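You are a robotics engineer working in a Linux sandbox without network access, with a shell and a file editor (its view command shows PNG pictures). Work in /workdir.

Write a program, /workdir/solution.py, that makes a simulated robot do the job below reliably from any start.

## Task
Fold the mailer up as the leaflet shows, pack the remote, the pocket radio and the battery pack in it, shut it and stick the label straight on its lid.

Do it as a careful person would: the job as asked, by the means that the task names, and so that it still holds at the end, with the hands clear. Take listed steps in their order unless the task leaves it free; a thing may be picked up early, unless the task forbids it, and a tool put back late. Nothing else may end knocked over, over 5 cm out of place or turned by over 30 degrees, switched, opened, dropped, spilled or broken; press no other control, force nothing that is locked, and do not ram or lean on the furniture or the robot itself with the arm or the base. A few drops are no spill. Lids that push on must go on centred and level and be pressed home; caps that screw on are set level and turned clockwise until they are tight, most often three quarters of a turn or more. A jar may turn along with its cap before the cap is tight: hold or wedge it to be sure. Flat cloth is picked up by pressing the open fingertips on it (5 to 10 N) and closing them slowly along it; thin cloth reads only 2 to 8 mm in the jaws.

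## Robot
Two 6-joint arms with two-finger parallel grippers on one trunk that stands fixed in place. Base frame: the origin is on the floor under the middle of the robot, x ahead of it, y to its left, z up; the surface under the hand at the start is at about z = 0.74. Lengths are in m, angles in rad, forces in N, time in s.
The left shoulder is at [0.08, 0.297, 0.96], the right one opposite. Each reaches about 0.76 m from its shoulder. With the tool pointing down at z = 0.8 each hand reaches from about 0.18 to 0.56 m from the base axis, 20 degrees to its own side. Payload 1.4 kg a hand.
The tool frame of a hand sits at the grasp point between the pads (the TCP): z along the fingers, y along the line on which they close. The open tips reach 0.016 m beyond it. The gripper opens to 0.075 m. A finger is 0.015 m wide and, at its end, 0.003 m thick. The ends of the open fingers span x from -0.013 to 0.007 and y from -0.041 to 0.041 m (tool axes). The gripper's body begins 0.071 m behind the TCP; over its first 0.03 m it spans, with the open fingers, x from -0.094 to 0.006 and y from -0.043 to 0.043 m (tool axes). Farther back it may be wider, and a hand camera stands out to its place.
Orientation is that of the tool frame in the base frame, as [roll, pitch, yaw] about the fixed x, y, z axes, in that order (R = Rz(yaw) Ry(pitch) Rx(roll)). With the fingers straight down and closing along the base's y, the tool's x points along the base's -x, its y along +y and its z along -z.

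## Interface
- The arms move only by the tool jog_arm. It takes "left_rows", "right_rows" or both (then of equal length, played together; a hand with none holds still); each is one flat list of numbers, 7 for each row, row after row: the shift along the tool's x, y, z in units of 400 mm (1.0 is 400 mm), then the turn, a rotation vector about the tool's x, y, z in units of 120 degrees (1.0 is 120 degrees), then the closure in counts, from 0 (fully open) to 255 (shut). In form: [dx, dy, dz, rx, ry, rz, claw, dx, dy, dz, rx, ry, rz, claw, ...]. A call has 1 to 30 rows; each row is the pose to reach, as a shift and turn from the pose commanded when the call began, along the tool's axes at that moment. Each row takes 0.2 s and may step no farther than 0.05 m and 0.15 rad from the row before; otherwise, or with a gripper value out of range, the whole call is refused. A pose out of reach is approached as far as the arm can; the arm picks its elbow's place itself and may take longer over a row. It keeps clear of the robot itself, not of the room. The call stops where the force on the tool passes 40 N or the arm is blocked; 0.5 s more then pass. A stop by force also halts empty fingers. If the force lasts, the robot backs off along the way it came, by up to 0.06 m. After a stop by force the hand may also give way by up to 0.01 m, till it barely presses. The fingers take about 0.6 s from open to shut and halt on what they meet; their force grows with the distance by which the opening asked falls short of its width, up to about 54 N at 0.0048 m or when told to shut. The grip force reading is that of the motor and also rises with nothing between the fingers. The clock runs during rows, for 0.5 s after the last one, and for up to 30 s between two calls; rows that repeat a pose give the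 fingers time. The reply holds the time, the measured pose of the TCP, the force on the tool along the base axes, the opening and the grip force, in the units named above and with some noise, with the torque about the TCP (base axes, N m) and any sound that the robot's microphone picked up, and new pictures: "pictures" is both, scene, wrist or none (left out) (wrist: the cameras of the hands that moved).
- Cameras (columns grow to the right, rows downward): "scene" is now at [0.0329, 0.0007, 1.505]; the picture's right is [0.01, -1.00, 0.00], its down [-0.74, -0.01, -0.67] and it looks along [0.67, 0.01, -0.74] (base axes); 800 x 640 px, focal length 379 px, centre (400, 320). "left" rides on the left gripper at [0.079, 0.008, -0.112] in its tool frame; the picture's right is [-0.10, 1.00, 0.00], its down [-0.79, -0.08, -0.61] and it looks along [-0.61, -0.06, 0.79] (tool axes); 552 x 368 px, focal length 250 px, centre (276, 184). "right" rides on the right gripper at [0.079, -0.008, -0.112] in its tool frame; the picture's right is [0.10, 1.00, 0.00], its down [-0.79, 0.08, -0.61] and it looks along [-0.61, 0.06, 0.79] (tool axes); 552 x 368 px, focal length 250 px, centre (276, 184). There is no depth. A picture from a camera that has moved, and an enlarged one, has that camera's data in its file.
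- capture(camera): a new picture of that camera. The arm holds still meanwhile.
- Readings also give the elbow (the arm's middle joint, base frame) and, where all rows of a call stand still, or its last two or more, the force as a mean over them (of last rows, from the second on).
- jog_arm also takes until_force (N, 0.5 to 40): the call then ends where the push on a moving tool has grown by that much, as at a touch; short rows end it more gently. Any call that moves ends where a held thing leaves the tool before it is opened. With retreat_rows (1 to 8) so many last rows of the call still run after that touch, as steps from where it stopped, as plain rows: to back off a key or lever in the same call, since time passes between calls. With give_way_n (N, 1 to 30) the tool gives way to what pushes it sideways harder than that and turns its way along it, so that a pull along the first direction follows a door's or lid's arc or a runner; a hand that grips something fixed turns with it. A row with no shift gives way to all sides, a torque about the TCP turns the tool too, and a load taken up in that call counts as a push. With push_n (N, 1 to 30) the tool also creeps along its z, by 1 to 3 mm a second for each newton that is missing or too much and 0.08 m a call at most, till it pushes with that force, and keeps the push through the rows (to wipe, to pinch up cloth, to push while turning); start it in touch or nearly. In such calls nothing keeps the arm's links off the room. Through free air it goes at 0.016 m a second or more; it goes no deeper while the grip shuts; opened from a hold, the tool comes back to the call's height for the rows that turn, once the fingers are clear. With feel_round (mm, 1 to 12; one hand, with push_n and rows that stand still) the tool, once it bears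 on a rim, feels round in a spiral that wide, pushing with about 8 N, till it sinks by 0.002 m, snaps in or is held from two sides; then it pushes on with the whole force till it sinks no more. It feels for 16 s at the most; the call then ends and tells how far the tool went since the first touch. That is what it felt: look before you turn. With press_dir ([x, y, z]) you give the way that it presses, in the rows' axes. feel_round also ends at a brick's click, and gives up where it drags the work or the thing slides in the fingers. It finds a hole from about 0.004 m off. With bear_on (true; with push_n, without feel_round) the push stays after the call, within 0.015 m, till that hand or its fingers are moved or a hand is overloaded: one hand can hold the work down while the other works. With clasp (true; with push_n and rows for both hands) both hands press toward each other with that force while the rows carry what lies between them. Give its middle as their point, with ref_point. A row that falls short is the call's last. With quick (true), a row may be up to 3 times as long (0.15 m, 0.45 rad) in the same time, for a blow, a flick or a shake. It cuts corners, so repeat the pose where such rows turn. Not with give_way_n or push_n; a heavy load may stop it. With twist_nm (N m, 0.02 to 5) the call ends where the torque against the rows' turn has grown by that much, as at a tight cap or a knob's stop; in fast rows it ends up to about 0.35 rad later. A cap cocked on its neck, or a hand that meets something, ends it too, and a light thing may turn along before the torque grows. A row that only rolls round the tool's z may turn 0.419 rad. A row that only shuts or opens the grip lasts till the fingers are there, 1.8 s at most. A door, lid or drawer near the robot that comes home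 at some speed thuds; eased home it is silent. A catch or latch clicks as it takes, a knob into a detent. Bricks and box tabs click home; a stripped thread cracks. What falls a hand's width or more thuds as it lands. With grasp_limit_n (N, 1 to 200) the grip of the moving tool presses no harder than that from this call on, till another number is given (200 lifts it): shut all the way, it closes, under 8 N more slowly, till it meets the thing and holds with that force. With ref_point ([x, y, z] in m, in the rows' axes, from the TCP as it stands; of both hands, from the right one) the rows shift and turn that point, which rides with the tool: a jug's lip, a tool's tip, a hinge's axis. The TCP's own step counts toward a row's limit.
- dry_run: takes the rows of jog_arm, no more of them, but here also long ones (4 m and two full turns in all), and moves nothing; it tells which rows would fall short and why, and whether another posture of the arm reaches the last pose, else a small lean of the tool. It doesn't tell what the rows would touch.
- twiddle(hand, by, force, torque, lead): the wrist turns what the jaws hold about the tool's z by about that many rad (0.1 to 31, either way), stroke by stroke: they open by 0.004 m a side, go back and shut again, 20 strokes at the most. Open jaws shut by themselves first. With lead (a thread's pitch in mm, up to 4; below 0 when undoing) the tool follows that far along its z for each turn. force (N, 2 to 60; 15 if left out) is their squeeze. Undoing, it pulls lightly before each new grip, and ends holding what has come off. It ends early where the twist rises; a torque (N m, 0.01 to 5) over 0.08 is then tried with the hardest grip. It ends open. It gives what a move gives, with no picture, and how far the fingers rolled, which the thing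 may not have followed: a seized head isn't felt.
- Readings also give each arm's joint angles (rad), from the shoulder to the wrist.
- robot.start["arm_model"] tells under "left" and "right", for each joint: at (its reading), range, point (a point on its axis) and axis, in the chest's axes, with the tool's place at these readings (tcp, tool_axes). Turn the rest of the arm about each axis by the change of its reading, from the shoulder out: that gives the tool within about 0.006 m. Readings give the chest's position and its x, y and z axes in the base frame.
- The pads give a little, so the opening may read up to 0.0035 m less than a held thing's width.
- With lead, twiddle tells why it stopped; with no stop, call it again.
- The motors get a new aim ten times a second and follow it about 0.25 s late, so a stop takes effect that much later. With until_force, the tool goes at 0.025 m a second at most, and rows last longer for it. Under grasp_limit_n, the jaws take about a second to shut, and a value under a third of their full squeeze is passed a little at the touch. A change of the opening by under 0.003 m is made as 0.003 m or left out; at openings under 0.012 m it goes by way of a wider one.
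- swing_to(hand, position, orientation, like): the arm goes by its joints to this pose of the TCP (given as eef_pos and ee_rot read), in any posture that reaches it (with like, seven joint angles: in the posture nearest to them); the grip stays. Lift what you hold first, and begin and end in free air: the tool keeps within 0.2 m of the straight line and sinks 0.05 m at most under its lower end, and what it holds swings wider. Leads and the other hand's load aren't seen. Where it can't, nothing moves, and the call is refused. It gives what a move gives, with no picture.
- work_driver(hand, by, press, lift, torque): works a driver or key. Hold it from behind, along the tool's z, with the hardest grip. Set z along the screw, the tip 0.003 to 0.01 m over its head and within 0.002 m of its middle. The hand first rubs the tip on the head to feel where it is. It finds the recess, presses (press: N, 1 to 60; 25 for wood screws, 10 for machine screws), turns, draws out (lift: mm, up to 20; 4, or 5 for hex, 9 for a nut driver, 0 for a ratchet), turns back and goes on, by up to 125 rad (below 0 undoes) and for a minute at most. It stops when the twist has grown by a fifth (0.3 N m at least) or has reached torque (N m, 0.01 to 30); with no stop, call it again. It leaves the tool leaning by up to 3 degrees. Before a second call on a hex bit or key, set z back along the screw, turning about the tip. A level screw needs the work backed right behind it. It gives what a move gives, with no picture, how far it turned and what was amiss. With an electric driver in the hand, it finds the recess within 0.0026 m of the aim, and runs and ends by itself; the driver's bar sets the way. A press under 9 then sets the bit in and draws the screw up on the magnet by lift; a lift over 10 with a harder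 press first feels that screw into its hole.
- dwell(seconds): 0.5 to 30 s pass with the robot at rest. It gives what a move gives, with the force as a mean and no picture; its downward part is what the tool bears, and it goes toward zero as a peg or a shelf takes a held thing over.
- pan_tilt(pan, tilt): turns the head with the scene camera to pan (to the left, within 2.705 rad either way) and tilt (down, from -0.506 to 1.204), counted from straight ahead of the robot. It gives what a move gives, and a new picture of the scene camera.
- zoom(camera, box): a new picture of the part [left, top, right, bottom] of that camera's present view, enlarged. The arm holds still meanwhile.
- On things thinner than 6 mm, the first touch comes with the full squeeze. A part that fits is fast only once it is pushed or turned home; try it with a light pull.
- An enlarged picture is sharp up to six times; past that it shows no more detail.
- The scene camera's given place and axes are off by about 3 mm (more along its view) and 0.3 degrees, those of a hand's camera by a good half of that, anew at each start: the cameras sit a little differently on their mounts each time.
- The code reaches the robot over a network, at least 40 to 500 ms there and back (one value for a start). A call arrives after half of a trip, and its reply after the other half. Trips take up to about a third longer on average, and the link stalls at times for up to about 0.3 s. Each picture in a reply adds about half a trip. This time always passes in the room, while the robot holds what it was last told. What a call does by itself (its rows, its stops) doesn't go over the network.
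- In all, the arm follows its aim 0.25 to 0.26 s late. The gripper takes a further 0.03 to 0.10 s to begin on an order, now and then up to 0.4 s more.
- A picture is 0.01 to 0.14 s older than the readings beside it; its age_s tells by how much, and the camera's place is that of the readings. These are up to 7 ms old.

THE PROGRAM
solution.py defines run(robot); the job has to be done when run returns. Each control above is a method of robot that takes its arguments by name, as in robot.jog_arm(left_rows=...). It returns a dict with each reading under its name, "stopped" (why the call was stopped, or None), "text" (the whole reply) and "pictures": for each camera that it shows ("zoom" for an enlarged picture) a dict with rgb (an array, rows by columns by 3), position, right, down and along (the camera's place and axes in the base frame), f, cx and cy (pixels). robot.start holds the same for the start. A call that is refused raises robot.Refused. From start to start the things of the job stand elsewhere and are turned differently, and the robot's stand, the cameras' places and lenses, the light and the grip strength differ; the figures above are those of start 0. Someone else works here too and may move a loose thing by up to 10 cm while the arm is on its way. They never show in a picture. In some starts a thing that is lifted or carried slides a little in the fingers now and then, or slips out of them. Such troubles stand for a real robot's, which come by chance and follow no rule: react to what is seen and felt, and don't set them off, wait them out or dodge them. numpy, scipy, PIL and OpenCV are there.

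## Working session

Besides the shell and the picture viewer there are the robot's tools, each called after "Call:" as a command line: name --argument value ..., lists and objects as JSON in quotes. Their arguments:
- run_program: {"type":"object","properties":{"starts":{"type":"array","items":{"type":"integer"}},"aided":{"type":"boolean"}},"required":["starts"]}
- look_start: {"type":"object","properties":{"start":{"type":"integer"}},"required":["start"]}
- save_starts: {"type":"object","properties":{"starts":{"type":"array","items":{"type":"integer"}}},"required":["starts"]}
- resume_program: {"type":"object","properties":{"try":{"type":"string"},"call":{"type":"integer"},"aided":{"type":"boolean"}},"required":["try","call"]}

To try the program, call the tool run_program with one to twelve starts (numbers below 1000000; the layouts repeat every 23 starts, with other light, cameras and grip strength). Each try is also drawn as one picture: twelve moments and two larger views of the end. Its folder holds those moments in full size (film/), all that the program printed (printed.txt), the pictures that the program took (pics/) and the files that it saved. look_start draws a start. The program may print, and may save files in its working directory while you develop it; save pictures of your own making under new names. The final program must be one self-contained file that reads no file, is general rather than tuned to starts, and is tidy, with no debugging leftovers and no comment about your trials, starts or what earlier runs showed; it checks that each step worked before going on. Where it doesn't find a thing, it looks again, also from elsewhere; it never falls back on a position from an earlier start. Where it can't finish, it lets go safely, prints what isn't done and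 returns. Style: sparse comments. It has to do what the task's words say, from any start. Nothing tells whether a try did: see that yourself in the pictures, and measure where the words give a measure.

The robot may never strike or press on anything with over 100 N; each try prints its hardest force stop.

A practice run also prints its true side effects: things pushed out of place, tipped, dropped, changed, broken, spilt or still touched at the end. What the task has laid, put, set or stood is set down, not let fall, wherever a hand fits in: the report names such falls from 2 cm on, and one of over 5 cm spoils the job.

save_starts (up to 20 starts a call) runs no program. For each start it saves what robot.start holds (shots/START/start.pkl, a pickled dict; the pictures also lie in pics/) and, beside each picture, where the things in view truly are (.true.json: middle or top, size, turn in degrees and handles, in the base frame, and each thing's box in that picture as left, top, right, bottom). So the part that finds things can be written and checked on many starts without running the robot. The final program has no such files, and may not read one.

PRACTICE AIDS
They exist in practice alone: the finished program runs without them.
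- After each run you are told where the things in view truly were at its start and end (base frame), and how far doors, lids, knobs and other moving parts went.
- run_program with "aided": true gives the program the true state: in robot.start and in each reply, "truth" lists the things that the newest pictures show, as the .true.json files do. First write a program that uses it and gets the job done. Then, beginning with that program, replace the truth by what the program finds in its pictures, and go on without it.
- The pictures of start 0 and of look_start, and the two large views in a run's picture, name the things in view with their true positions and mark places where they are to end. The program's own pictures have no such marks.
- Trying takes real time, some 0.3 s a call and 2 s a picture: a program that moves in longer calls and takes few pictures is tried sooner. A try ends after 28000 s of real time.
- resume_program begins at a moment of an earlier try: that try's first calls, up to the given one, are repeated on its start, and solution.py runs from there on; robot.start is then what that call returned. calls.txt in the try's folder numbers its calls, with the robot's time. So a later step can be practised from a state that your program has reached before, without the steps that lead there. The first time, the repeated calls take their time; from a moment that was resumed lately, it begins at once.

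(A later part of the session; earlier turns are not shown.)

```bash
cd /workdir && ls -la src tmp | head -100 && wc -l src/*.py && cat build.py
```

```text
src:
total 68
drwxr-xr-x 2 agent agent  4096 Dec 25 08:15 .
drwxr-xr-x 8 agent agent  4096 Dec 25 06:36 ..
-rw-r--r-- 1 agent agent  3711 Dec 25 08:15 a_core.py
-rw-r--r-- 1 agent agent  4613 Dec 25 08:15 b_model.py
-rw-r--r-- 1 agent agent 14912 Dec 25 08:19 c_robot.py
-rw-r--r-- 1 agent agent  6772 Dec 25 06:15 d_see.py
-rw-r--r-- 1 agent agent  4604 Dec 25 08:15 e_survey.py
-rw-r--r-- 1 agent agent  4820 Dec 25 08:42 f_plan.py
-rw-r--r-- 1 agent agent  6958 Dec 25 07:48 x_dev.py

tmp:
total 6716
drwxr-xr-x 3 agent agent    4096 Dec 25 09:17 .
drwxr-xr-x 8 agent agent    4096 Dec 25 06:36 ..
-rw-r--r-- 1 agent agent 3682847 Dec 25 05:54 all.png
-rw-r--r-- 1 agent agent   25269 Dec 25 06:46 bounds.pkl
-rw-r--r-- 1 agent agent   13433 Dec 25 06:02 cal1.pkl
-rw-r--r-- 1 agent agent    2753 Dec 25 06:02 cal1.py
-rw-r--r-- 1 agent agent    1665 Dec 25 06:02 cal2.py
-rw-r--r-- 1 agent agent    2091 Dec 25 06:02 cal3.py
-rw-r--r-- 1 agent agent     985 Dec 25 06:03 cal4.py
-rw-r--r-- 1 agent agent    2268 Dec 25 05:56 e1.py
-rw-r--r-- 1 agent agent    2451 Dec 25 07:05 e10.py
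-rw-r--r-- 1 agent agent    2971 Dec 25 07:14 e11.py
-rw-r--r-- 1 agent agent    2601 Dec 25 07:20 e12.py
-rw-r--r-- 1 agent agent    3313 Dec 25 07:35 e13.py
-rw-r--r-- 1 agent agent    3367 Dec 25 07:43 e14.py
-rw-r--r-- 1 agent agent    2127 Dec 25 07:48 e15.py
-rw-r--r-- 1 agent agent    2707 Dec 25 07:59 e16.py
-rw-r--r-- 1 agent agent    2778 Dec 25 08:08 e17.py
-rw-r--r-- 1 agent agent    3904 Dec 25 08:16 e18.py
-rw-r--r-- 1 agent agent    2190 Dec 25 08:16 e18b.py
-rw-r--r-- 1 agent agent    4336 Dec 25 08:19 e19.py
-rw-r--r-- 1 agent agent    1234 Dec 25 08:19 e19b.py
-rw-r--r-- 1 agent agent    1495 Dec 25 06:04 e2.py
-rw-r--r-- 1 agent agent    5698 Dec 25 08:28 e20.py
-rw-r--r-- 1 agent agent    2585 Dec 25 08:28 e20b.py
-rw-r--r-- 1 agent agent    6667 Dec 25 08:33 e21.py
-rw-r--r-- 1 agent agent    2166 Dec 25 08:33 e21b.py
-rw-r--r-- 1 agent agent    6595 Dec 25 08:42 e22.py
-rw-r--r-- 1 agent agent    2094 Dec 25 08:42 e22b.py
-rw-r--r-- 1 agent agent    7018 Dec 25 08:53 e23.py
-rw-r--r-- 1 agent agent    2517 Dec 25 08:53 e23b.py
-rw-r--r-- 1 agent agent    6904 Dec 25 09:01 e24.py
-rw-r--r-- 1 agent agent    2403 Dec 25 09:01 e24b.py
-rw-r--r-- 1 agent agent    5289 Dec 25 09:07 e25.py
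-rw-r--r-- 1 agent agent     788 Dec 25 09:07 e25b.py
-rw-r--r-- 1 agent agent      83 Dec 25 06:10 e3.py
-rw-r--r-- 1 agent agent     873 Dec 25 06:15 e4.py
-rw-r--r-- 1 agent agent    1330 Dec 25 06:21 e5.py
-rw-r--r-- 1 agent agent    1677 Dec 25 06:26 e6.py
-rw-r--r-- 1 agent agent    3044 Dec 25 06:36 e7.py
-rw-r--r-- 1 agent agent    1626 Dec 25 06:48 e8.py
-rw-r--r-- 1 agent agent    1778 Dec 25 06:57 e9.py
-rw-r--r-- 1 agent agent    3445 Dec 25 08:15 fake.py
-rw-r--r-- 1 agent agent    1220 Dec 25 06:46 fitc.py
-rw-r--r-- 1 agent agent    3026 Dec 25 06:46 fitc2.py
-rw-r--r-- 1 agent agent    2638 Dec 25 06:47 fitc3.py
-rw-r--r-- 1 agent agent    1187 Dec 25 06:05 g.py
-rw-r--r-- 1 agent agent     476 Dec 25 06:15 ik.py
-rw-r--r-- 1 agent agent     595 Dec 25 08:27 k.py
-rw-r--r-- 1 agent agent     800 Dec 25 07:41 lg.py
-rw-r--r-- 1 agent agent      87 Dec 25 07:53 lg2.py
-rw-r--r-- 1 agent agent     598 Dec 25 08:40 lg3.py
-rw-r--r-- 1 agent agent    4501 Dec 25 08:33 lib1.py
-rw-r--r-- 1 agent agent     655 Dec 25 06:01 piv.py
-rw-r--r-- 1 agent agent    1010 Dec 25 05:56 reach.py
-rw-r--r-- 1 agent agent 1785923 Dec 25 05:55 rect.png
-rw-r--r-- 1 agent agent     573 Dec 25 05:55 rect.py
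drwxr-xr-x 2 agent agent    4096 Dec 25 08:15 src_v1
-rw-r--r-- 1 agent agent     797 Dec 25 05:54 sum.py
-rw-r--r-- 1 agent agent     861 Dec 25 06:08 t1.py
-rw-r--r-- 1 agent agent     668 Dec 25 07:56 t10.py
-rw-r--r-- 1 agent agent     413 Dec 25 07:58 t11.py
-rw-r--r-- 1 agent agent     611 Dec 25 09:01 t12.py
-rw-r--r-- 1 agent agent    1599 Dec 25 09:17 t13.py
-rw-r--r-- 1 agent agent     649 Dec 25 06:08 t2.py
-rw-r--r-- 1 agent agent     895 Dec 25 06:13 t3.py
-rw-r--r-- 1 agent agent     222 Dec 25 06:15 t4.py
-rw-r--r-- 1 agent agent     460 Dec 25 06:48 t5.py
-rw-r--r-- 1 agent agent     845 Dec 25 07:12 t6.py
-rw-r--r-- 1 agent agent     684 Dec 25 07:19 t7.py
-rw-r--r-- 1 agent agent    1529 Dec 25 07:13 t8.py
-rw-r--r-- 1 agent agent     654 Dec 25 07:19 t9.py
-rw-r--r-- 1 agent agent   49124 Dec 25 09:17 v.png
-rw-r--r-- 1 agent agent  994217 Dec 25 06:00 v2.png
  108 src/a_core.py
  102 src/b_model.py
  322 src/c_robot.py
  135 src/d_see.py
   95 src/e_survey.py
   89 src/f_plan.py
  108 src/x_dev.py
  959 total
import sys,glob,pickle,base64,zlib
parts=[open(f).read() for f in sorted(glob.glob('src/[a-w]_*.py'))]
if len(sys.argv)>1:
    parts.append(open('src/x_dev.py').read())
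    if len(sys.argv)>2:
        raw=open(sys.argv[2],'rb').read(); print('resume at call',pickle.loads(raw)['calls'])
        parts.append('STATE = %r\n'%base64.b64encode(zlib.compress(raw)))
    parts.append(open(sys.argv[1]).read())
s=''.join(parts); compile(s,'solution.py','exec'); open('solution.py','w').write(s)
```

```bash
cd /workdir && cat src/a_core.py src/b_model.py
```

```text
import numpy as np
import cv2
from scipy.optimize import least_squares
from scipy.spatial.transform import Rotation

HANDS = ('left', 'right')
UP = np.array([0.0, 0.0, 1.0])
rad = np.radians


def vec(*a):
    return np.array(a, float)


def unit(v):
    v = np.asarray(v, float)
    return v / np.linalg.norm(v)


def rot(v):
    return cv2.Rodrigues(np.asarray(v, float))[0]


def rotvec(R):
    return Rotation.from_matrix(R).as_rotvec()


def pose(R=np.eye(3), p=(0, 0, 0)):
    T = np.eye(4)
    T[:3, :3], T[:3, 3] = R, p
    return T


def inv(T):
    return pose(T[:3, :3].T, -T[:3, :3].T @ T[:3, 3])


def apply(T, P):
    return np.asarray(P, float) @ T[:3, :3].T + T[:3, 3]


def hinge(point, axis, angle):
    R = rot(np.asarray(axis, float) * angle)
    return pose(R, point - R @ point)


def blend(A, B, t):
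    R = rot(rotvec(B[:3, :3] @ A[:3, :3].T) * t) @ A[:3, :3]
    return pose(R, A[:3, 3] + (B[:3, 3] - A[:3, 3]) * t)


def apart(A, B):
    return np.linalg.norm(A[:3, 3] - B[:3, 3]), np.linalg.norm(rotvec(A[:3, :3].T @ B[:3, :3]))


def wrap(a, period=2 * np.pi):
    return (a + period / 2) % period - period / 2


def read_pose(reply, hand):
    return pose(Rotation.from_euler('xyz', reply[hand + '_ee_rot']).as_matrix(), reply[hand + '_eef_pos'])


class Chain:
    """Kinematics of one arm, in the base frame."""
    JOINTS = [0, 1, 3, 4, 5, 6]

    def __init__(self, start, hand):
        m = start['arm_model'][hand]
        chest = pose(np.array(start['chest axes']).T, start['chest position'])
        pick = lambda key: np.array(m[key], float)[self.JOINTS]
        self.at, self.range = pick('at'), pick('range')
        self.point = apply(chest, pick('point'))
        self.axis = np.array([unit(chest[:3, :3] @ a) for a in pick('axis')])
        self.tool = chest @ pose(Rotation.from_matrix(np.array(m['tool_axes']).T).as_matrix(), m['tcp'])

    def links(self, q):
        """How far each link has moved from where it was at the start; q may be a stack of postures."""
        twist = np.zeros((6, 4, 4))
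        twist[:, :3, :3] = np.cross(np.eye(3), self.axis[:, None])
        twist[:, :3, 3] = np.cross(self.point, self.axis)
        d = (q - self.at)[..., None, None]
        T = np.eye(4) + np.sin(d) * twist + (1 - np.cos(d)) * (twist @ twist)
        for k in range(1, 6):
            T[..., k, :, :] = T[..., k - 1, :, :] @ T[..., k, :, :]
        return T

    def frames(self, q):
        T = self.links(q)
        points = (T[..., :3, :3] @ self.point[..., None])[..., 0] + T[..., :3, 3]
        return T[..., 5, :, :] @ self.tool, points, (T[..., :3, :3] @ self.axis[..., None])[..., 0]

    def solve(self, goal, q, margin=0.0, offset=0.0):
        lo, hi = self.range[:, 0] + margin + offset, self.range[:, 1] - margin + offset
        shape, goal = goal.shape[:-2], goal.reshape(-1, 4, 4)
        q = np.clip(np.broadcast_to(q, shape + (6,)), lo, hi).reshape(-1, 6)
        miss, open_ = np.zeros(len(q)), np.arange(len(q))
        for _ in range(30):
            T, points, axes = self.frames(q[open_])
            e = np.c_[goal[open_, :3, 3] - T[:, :3, 3], 0.2 * rotvec(goal[open_, :3, :3] @ T[:, :3, :3].transpose(0, 2, 1))]
            miss[open_] = np.linalg.norm(e, axis=1)
            J = np.concatenate([np.cross(axes, T[:, None, :3, 3] - points), 0.2 * axes], 2)
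            step = np.linalg.solve(J @ J.transpose(0, 2, 1) + 2e-5 * np.eye(6), J @ e[..., None])[..., 0]
            q[open_] = np.clip(q[open_] + step * 0.4 / np.maximum(np.abs(step).max(1, keepdims=True), 0.4), lo, hi)
            open_ = open_[miss[open_] > 1e-4]
            if not len(open_):
                break
        return q.reshape(shape + (6,)), miss.reshape(shape)


# ---------------------------------------------------------------- the mailer
CARD = 0.003


def mirrored(half):
    return half + [(-x, y) for x, y in half[::-1]]


def make_panels():
    """name: (parent, point on the crease, axis, outline), in the flat blank's frame (lid toward +y)."""
    notch = [(10.2 * np.cos(a), -129.3 + 10.2 * np.sin(a)) for a in rad([75, 45, 20, 0])]
    round_ = [(65.5 + 22 * np.cos(a), 291 + 22 * np.sin(a)) for a in rad([0, 22, 45, 68, 90])]
    ear = [(100, 67.5), (157, 67.5), (160.4, 71), (160.4, 110.8), (134, 124.8), (100, 127.2)]
    wing = [(92.3, 131.4), (104.7, 134), (117.8, 142), (130, 155), (140, 170), (148, 184.5), (148, 227), (92.3, 246.7)]
    table = {
        'base': (None, (0, 0), (1, 0), mirrored([(103.2, -64), (103.2, 64)])),
        'front': ('base', (0, -64), (-1, 0), mirrored(notch + [(100, -129.3), (100, -64)])),
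        'back': ('base', (0, 64), (1, 0), mirrored([(100, 64), (100, 129.2)])),
        'lid': ('back', (0, 129.2), (1, 0), mirrored([(92.3, 129.2), (92.3, 253.3)])),
        'flap': ('lid', (0, 253.3), (1, 0), mirrored([(87.5, 253.3)] + round_))}
    for side, s in (('L', -1), ('R', 1)):
        for name, parent, x, outline in (
                ('fear', 'front', 100, [(x, -y) for x, y in ear[::-1]]),
                ('bear', 'back', 100, ear),
                ('wing', 'lid', 92.3, wing),
                ('outer', 'base', 103.2, [(103.2, -65.5), (168.2, -65.5), (168.2, 65.5), (103.2, 65.5)]),
                ('top', 'outer' + side, 168.2, [(168.2, -61.5), (175, -61.4), (175, 61.4), (168.2, 61.5)]),
                ('inner', 'top' + side, 175, [(175, -61.4), (238.6, -58.5), (238.6, 58.5), (175, 61.4)])):
            table[name + side] = (parent, (s * x, 0), (0, -s), [(s * a, b) for a, b in outline[::s]])
    return {n: (p, vec(*c, 500 * CARD) / 1000, vec(*a, 0), np.array(o) / 1000) for n, (p, c, a, o) in table.items()}


PANELS = make_panels()


def panel_frames(B, angles):
    F = {}
    for name, (parent, point, axis, _) in PANELS.items():
        F[name] = B if parent is None else F[parent] @ hinge(point, axis, rad(angles.get(name, 0.0)))
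    return F


def inside(poly, P):
    a, b = poly, np.roll(poly, -1, 0)
    x, y = P[:, :1], P[:, 1:2]
    with np.errstate(divide='ignore', invalid='ignore'):
        cross = ((a[:, 1] > y) != (b[:, 1] > y)) & (x < a[:, 0] + (y - a[:, 1]) * (b[:, 0] - a[:, 0]) / (b[:, 1] - a[:, 1]))
    return cross.sum(1) % 2 == 1


def make_rims(step=0.005):
    """Per panel: points along its outline, their outward normals, and whether the rim is a cut edge."""
    rims = {}
    for name, (_, _, _, poly) in PANELS.items():
        P, N = [], []
        for a, b in zip(poly, np.roll(poly, -1, 0)):
            n = max(1, int(np.linalg.norm(b - a) / step))
            P += [a + (b - a) * (i + 0.5) / n for i in range(n)]
            N += [unit([b[1] - a[1], a[0] - b[0]])] * n
        P, N = np.array(P), np.array(N)
        cut = ~np.any([inside(o[3], P + 0.001 * N) for o in PANELS.values()], 0)
        rims[name] = (np.c_[P, np.zeros(len(P))], np.c_[N, np.zeros(len(P))], cut)
    return rims


RIMS = make_rims()


class View:
    """A picture and its camera."""

    def __init__(self, pic, T=None):
        self.rgb, self.f, self.c = pic['rgb'], pic['f'], vec(pic['cx'] - 0.5, pic['cy'] - 0.5)
        R = Rotation.from_matrix(np.array([pic['right'], pic['down'], pic['along']]).T).as_matrix()
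        self.T = pose(R, pic['position']) if T is None else T
        self.h, self.w = self.rgb.shape[:2]

    def project(self, P, T=None):
        Q = apply(inv(self.T if T is None else T), P)
        return Q[..., :2] / np.maximum(Q[..., 2:], 0.01) * self.f + self.c

    def on_plane(self, uv, z):
        uv = np.asarray(uv, float)
        d = np.concatenate([(uv - self.c) / self.f, np.ones(uv.shape[:-1] + (1,))], -1) @ self.T[:3, :3].T
        return self.T[:3, 3] + d * (z - self.T[2, 3]) / d[..., 2:]

    def sample(self, image, uv):
        uv = uv.astype(np.float32)
        return cv2.remap(image, uv[..., 0], uv[..., 1], cv2.INTER_LINEAR, borderMode=cv2.BORDER_REPLICATE)


def panel_blocks(B, angles):
    """Thin blocks that cover the panels; a wing takes two."""
    blocks = []
    for name, T in panel_frames(B, angles).items():
        outline = PANELS[name][3]
        wing = name.startswith('wing')
        for part in (outline[abs(outline[:, 0]) < 0.12], outline[outline[:, 1] > 0.16]) if wing else [outline]:
            blocks.append((T @ pose(p=(*(part.max(0) + part.min(0)) / 2, CARD / 2)), vec(*np.ptp(part, axis=0) / 2, CARD / 2)))
    return blocks
```

```bash
cd /workdir && cat src/c_robot.py
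```

```text
# ---------------------------------------------------------------- the robot
TABLE = 0.74
TIP = 0.016
OPEN, SHUT = 0, 255
STIFFNESS = vec(80, 80, 80, 15, 10, 10)
LAG = vec(2.8, 6.0, 5.0, 2.6, 3.6, 3.8) / 1000


class Trouble(Exception):
    pass


def claw_for(gap):
    return float(np.clip(255 * (1 - gap / 0.075), 0, 255))


def tool_at(tip, along, x_hint):
    """Tool pose with the shut fingertips at tip, the fingers along `along` and the camera toward x_hint."""
    z = unit(along)
    x = unit(x_hint - z * (z @ x_hint))
    return pose(np.array([x, np.cross(z, x), z]).T, tip - TIP * z)


def heading(azimuth, tilt):
    """Unit vector that leans from straight down by tilt toward azimuth (degrees)."""
    a, t = rad(azimuth), rad(tilt)
    return vec(np.sin(t) * np.cos(a), np.sin(t) * np.sin(a), -np.cos(t))


def shifted(T, d):
    return pose(T[:3, :3], T[:3, 3] + d)


def hand_hulls(gap):
    """Convex pieces of the gripper, in the tool frame."""
    def slabs(*cuts):
        return np.array([(x, y, z) for z, xs, ys in cuts for x in xs for y in ys]) / 1000
    h, out = 500 * gap, []
    for s in (-1, 1):
        cuts = [(15, (-6, 6.5), (s * h, s * (h + 2.5))), (-15, (-35, 7), (s * h, s * (h + 8))),
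                (-58, (-78, 7), (s * (h + 3), s * (h + 27))), (-76, (-94, 7), (s * (h + 3), s * (h + 27)))]
        out += [slabs(*cuts[:2]), slabs(*cuts[1:])]
    return out + [slabs((-68, (-94, 7), (-45, 45)), (-98, (-94, 7), (-45, 45))),
                  slabs((-98, (-92, -15), (-29, 29)), (-160, (-73, -15), (-29, 29))),
                  slabs((-117, (-15, 75), (-12, 12)), (-127, (-15, 75), (-12, 12))),
                  slabs((-104, (72, 100), (-20, 20)), (-136, (72, 100), (-20, 20)))]


# Balls that cover an arm stretched ahead: link, x, z, radius (mm).
STRETCHED = vec(0, 0, np.pi / 2, 0, np.pi / 2, 0)
ARM_BALLS = np.array([(2, 80, 1224, 55), (2, 135, 1275, 40), (2, 190, 1284, 36), (2, 245, 1284, 36), (2, 295, 1284, 38),
                      (2, 338, 1277, 47), (3, 366, 1313, 35), (3, 399, 1345, 42), (4, 408, 1284, 36), (5, 445, 1284, 32)])


FINGER_BALLS = [(x, y, z, r, room) for xs, y, z, r, room in (
    ((-3, 3.5), 1.5, 12, 3.5, -99), ((-13, 3), 2.5, 2, 4, -99), ((-26, -12, 2.5), 4, -12, 5, -3), ((-39, -20, 0), 7, -28, 7.5, 0),
    ((-55, -30, -4), 12, -47, 11, 4), ((-76, -42, -6), 15, -66, 13, 8)) for x in xs]
BODY_BALLS = ([(x, y, -83, 16, 8) for x in (-80, -55, -31, -7) for y in (-31, 31)] + [(-44, 0, -120, 30, 8)]
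              + [(x, 0, -120, r, 8) for x, r in ((5, 13), (30, 12), (55, 12), (86, 22))])
# The clearance that each ball should have while the fingertips work.
ROOM = np.array([12] * len(ARM_BALLS) + [b[4] for b in BODY_BALLS + 2 * FINGER_BALLS]) / 1000


def hand_balls(gap):
    fingers = [(x, s * (500 * gap + y), z, r) for s in (-1, 1) for x, y, z, r, _ in FINGER_BALLS]
    return np.array([b[:4] for b in BODY_BALLS] + fingers) / 1000


def gap_to_balls(A, B):
    """For each ball of A, the gap to the nearest ball of B."""
    B = B.reshape(-1, 4)
    d = (A[..., :3] ** 2).sum(-1)[..., None] + (B[:, :3] ** 2).sum(1) - 2 * A[..., :3] @ B[:, :3].T
    return (np.sqrt(np.maximum(d, 0)) - B[:, 3]).min(-1) - A[..., 3]


def gap_to_blocks(A, blocks):
    """For each ball, the gap to the nearest block; a block is (pose, half sizes)."""
    gap = np.full(A.shape[:-1], np.inf)
    for T, half in blocks:
        d = abs((A[..., :3] - T[:3, 3]) @ T[:3, :3]) - half
        gap = np.minimum(gap, np.sqrt((np.maximum(d, 0) ** 2).sum(-1)) + np.minimum(d.max(-1), 0))
    return gap - A[..., 3]


# The table, the robot's own stand, and the limits of the room ahead and to the right.
FIXED = [(pose(p=middle), vec(1, 1, 1)) for middle in ((0.5, 0, TABLE - 1), (0.175 - 1, 0, 0.872 - 1), (1.76, 0, 1), (0.5, -1.62, 1))]


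class Arm:
    """One arm, with a model of how its true pose differs from its readings."""

    def __init__(self, start, hand):
        self.hand, self.side = hand, 1 if hand == 'left' else -1
        self.chain = Chain(start, hand)
        self.error = np.zeros(12)
        self.q = self.chain.at
        self.order = read_pose(start, hand)
        self.lead = np.zeros(6)
        self.claw = claw_for(start[hand + '_finger_gap'])
        self.mount = inv(self.order) @ View(start['pictures'][hand]).T
        self.camera, self.sights, self.fingertips = self.mount, [], []
        self.read(start)
        self.aim_q = self.q

    def read(self, reply):
        seed = np.array(reply[self.hand + '_joint angles'])[Chain.JOINTS]
        self.q = self.chain.solve(read_pose(reply, self.hand), seed, -0.1)[0]
        self.gap, self.force = reply[self.hand + '_finger_gap'], np.array(reply[self.hand + '_wrist_force'])

    def stand(self, e):
        return pose(rot(e[:3]), e[3:6] + self.chain.point[0] - rot(e[:3]) @ self.chain.point[0])

    def true(self, q, e=None):
        e = self.error if e is None else e
        return self.stand(e) @ self.chain.frames(q + e[6:12])[0]

    def joints_for(self, T, seed, margin=0.02):
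        off = self.error[6:12]
        q, miss = self.chain.solve(inv(self.stand(self.error)) @ T, seed + off, margin, off)
        return q - off, miss

    def jacobian(self, q, point):
        _, points, axes = self.chain.frames(q + self.error[6:])
        return np.cross(axes, point - points).T

    def pressing(self, T, force, point=None):
        """The aim with which the soft joints hold the tool at T while it exerts this force."""
        q = self.joints_for(T, self.aim_q)[0]
        return self.true(q + self.jacobian(q, apply(T, [0, 0, TIP]) if point is None else point).T @ force / STIFFNESS)

    def balls(self, q, gap):
        """Middles and radii of balls that cover the arm and hand."""
        home, hand = self.chain.links(STRETCHED), hand_balls(gap)
        P = np.vstack([[apply(inv(home[k]), vec(x, 300 * self.side, z) / 1000) for k, x, z, _ in ARM_BALLS], apply(self.chain.tool, hand[:, :3])])
        T = (self.stand(self.error) @ self.chain.links(q + self.error[6:]))[..., np.r_[ARM_BALLS[:, 0], [5] * len(hand)], :3, :]
        out = np.empty(T.shape[:-2] + (4,))
        out[..., :3], out[..., 3] = np.einsum('...ij,...j', T, np.c_[P, np.ones(len(P))]), np.r_[ARM_BALLS[:, 3] / 1000, hand[:, 3]]
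        return out

    def slack(self, q):
        """How far the nearest joint is from its limit; a nearly straight elbow counts as a limit."""
        return np.minimum(q - self.chain.range[:, 0] - [0, 0, 0.35, 0, 0, 0], self.chain.range[:, 1] - q).min(-1)

    @property
    def now(self):
        return self.true(self.q)

    @property
    def aim(self):
        return self.true(self.aim_q)

    @property
    def tip(self):
        return apply(self.now, [0, 0, TIP])

    def calibrate(self):
        """Fit the error model, and the camera's place on the hand, to the camera poses seen so far."""
        spread = np.r_[[0.015] * 3, [0.015] * 3, 0.008, 0.008, 0.008, 0.08, 0.008, 0.08]

        def misfit(x):
            camera = self.mount @ pose(rot(x[12:15]), x[15:])
            out = [x[:12] / spread, x[12:15] / 0.003, x[15:] / 0.002]
            for point, ray in self.fingertips:
                seen = apply(inv(camera), point)
                out.append((seen[:2] / seen[2] - ray) / 0.002)
            for q, T, W in self.sights:
                D = inv(T) @ self.true(q, x) @ camera
                out.append(W @ np.r_[rotvec(D[:3, :3]), D[:3, 3]])
            return np.concatenate(out)
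        fit = least_squares(misfit, np.r_[self.error, np.zeros(6)], loss='soft_l1', f_scale=2.0)
        self.error = fit.x[:12]
        self.camera = self.mount @ pose(rot(fit.x[12:15]), fit.x[15:])
        return fit.fun[18 + 2 * len(self.fingertips):].reshape(-1, 6)


class Robot:
    def __init__(self, robot):
        self.robot, self.calls = robot, 0
        self.left, self.right = (Arm(robot.start, h) for h in HANDS)
        self.arms = (self.left, self.right)
        self.head_fix = np.eye(4)
        self.head = View(robot.start['pictures']['scene'])
        self.heard = []

    def call(self, name, **args):
        self.calls += 1
        self.reply = getattr(self.robot, name)(**args)
        self.odd(name)
        if 'left_eef_pos' in self.reply:
            for arm in self.arms:
                arm.read(self.reply)
        return self.reply

    def odd(self, name):
        lines = [l for l in self.reply['text'].split('\n') if l and not l.startswith(('clock', 'left_', 'right_', 'chest', 'head pan', 'left joints', 'right joints', 'stops so far', 'taken')) and 'cx and cy' not in l]
        if lines:
            print('  !', self.calls, name, lines)

    def swing(self, arm, T):
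        q, miss = arm.joints_for(T, arm.chain.at)
        self.note_miss(arm, miss, -2)
        P = arm.chain.frames(q)[0]
        self.call('swing_to', hand=arm.hand, position=P[:3, 3].tolist(), orientation=Rotation.from_matrix(P[:3, :3]).as_euler('xyz').tolist(),
                  like=np.insert(q, 2, 0).tolist())
        arm.aim_q, arm.order, arm.lead = q, P, np.zeros(6)

    def turn_head(self, target):
        d = target - self.head.T[:3, 3]
        tilt = min(1.2, np.arctan2(-d[2], np.hypot(d[0], d[1])))
        self.head = View(self.call('pan_tilt', pan=float(np.arctan2(d[1], d[0])), tilt=float(tilt))['pictures']['scene'])
        return self.head

    def overview(self, points=None, margin=0.1):
        """A picture of the head camera, enlarged round the given points."""
        if points is None:
            view = View(self.call('capture', camera='scene')['pictures']['scene'])
        else:
            uv = self.head.project(points, self.head_fix @ self.head.T)
            middle, size = (uv.max(0) + uv.min(0)) / 2, np.ptp(uv, axis=0) * (1 + 2 * margin)
            half = np.clip(max(size[0] / 10, size[1] / 8), 13.4, 79) * vec(5, 4)
            middle = np.clip(middle, half, vec(self.head.w, self.head.h) - half)
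            view = View(self.call('zoom', camera='scene', box=[int(round(b)) for b in np.r_[middle - half, middle + half]])['pictures']['zoom'])
        view.T = self.head_fix @ self.head.T
        return view

    def hand_view(self, arm, reply=None):
        reply = reply or self.call('capture', camera=arm.hand)
        return View(reply['pictures'][arm.hand], arm.now @ arm.camera)

    def play(self, plans, **options):
        """Run rows given per arm as lists of (joint angles, claw)."""
        count = max(len(p) for p in plans.values())
        pieces = -(-count // 30)
        size = -(-count // pieces)
        pictures = options.pop('pictures', 'none')
        for first in range(0, count, size):
            args = {}
            for arm, plan in plans.items():
                rows, origin = [], inv(arm.order)
                for i in range(first, min(count, first + size)):
                    q, arm.claw = plan[min(i, len(plan) - 1)]
                    arm.lead = np.clip(arm.lead + (q - arm.aim_q) / 0.004, -1, 1)
                    arm.aim_q, arm.order = q, arm.chain.frames(q + LAG * arm.lead)[0]
                    D = origin @ arm.order
                    rows += [*(D[:3, 3] / 0.4), *(rotvec(D[:3, :3]) / rad(120)), arm.claw]
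                args[arm.hand + '_rows'] = [float(r) for r in rows]
            reply = self.call('jog_arm', pictures=pictures if first + size >= count else 'none', **args, **options)
            if reply['stopped'] or 'out of reach' in reply['text']:
                for arm in self.arms if reply['stopped'] else plans:
                    arm.aim_q, arm.order, arm.lead = arm.q, arm.chain.frames(arm.q)[0], np.zeros(6)
                break
        return reply

    def move(self, ways, speed=0.15, rest=0, **options):
        """Move along straight pieces. ways: per arm a list of poses, or of (pose, claw); the lists run in step."""
        ways = {a: [w if isinstance(w, tuple) else (w, None) for w in (way if isinstance(way, list) else [way])]
                for a, way in ways.items()}
        plans = {a: [(a.aim_q, a.claw)] for a in ways}
        for k in range(max(len(w) for w in ways.values())):
            legs, n = {}, 1
            for arm, way in ways.items():
                q, claw = plans[arm][-1]
                here = arm.true(q)
                goal, new = way[k] if k < len(way) else (here, None)
                d, a = apart(here, goal)
                n = max(n, int(np.ceil(max(d / (0.2 * speed), a / min(0.11, 1.3 * speed)) - 1e-6)))
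                legs[arm] = here, goal, claw, claw if new is None else new
            for arm, (here, goal, claw, new) in legs.items():
                for i in range(1, n + 1):
                    q, miss = arm.joints_for(blend(here, goal, i / n), plans[arm][-1][0])
                    self.note_miss(arm, miss, k)
                    plans[arm].append((q, claw + (new - claw) * i / n))
        return self.play({a: p[1:] + [p[-1]] * rest for a, p in plans.items()}, **options)

    def note_miss(self, arm, miss, k):
        if miss > 0.003:
            raise Trouble(f'a pose is out of the {arm.hand} arm\'s reach ({k}, {miss:.3f})')

    def glide(self, routes, **options):
        """Move by the joints. routes: per arm a list of (posture, claw)."""
        plans = {}
        for arm, route in routes.items():
            plan = [(arm.aim_q, arm.claw)]
            for goal, claw in route:
                n = max(1, int(abs(claw - plan[-1][1]) / 80))
                while True:
                    Q = np.linspace(plan[-1][0], goal, n + 1)
                    T = arm.true(Q)
                    worst = max(max(np.divide(apart(A, B), (0.04, 0.12))) for A, B in zip(T, T[1:]))
                    if worst <= 1:
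                        break
                    n = max(n + 1, int(n * worst))
                plan += list(zip(Q, np.linspace(plan[-1][1], claw, n + 1)))[1:]
            plans[arm] = plan[1:]
        return self.play(plans, **options)

    def travel(self, goals, **options):
        """Move by the joints, through free air."""
        routes = {}
        for arm, goal in goals.items():
            goal, claw = goal if isinstance(goal, tuple) else (goal, arm.claw)
            q, miss = arm.joints_for(goal, arm.chain.at)
            self.note_miss(arm, miss, -1)
            routes[arm] = [(q, claw)]
        return self.glide(routes, **options)

    def grip(self, claws, **options):
        return self.play({a: [(a.aim_q, c)] for a, c in claws.items()}, **options)

    def settle(self, goals, within=0.001, tries=3):
        """Trim the aim until the hands are at their goals."""
        for _ in range(tries):
            ways = {}
            for arm, goal in goals.items():
                e = apply(goal, [0, 0, TIP]) - arm.tip
                if np.linalg.norm(e) > within:
                    ways[arm] = shifted(arm.aim, 0.7 * e * min(1, 0.01 / np.linalg.norm(e)))
            if not ways:
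                return
            self.move(ways)
```

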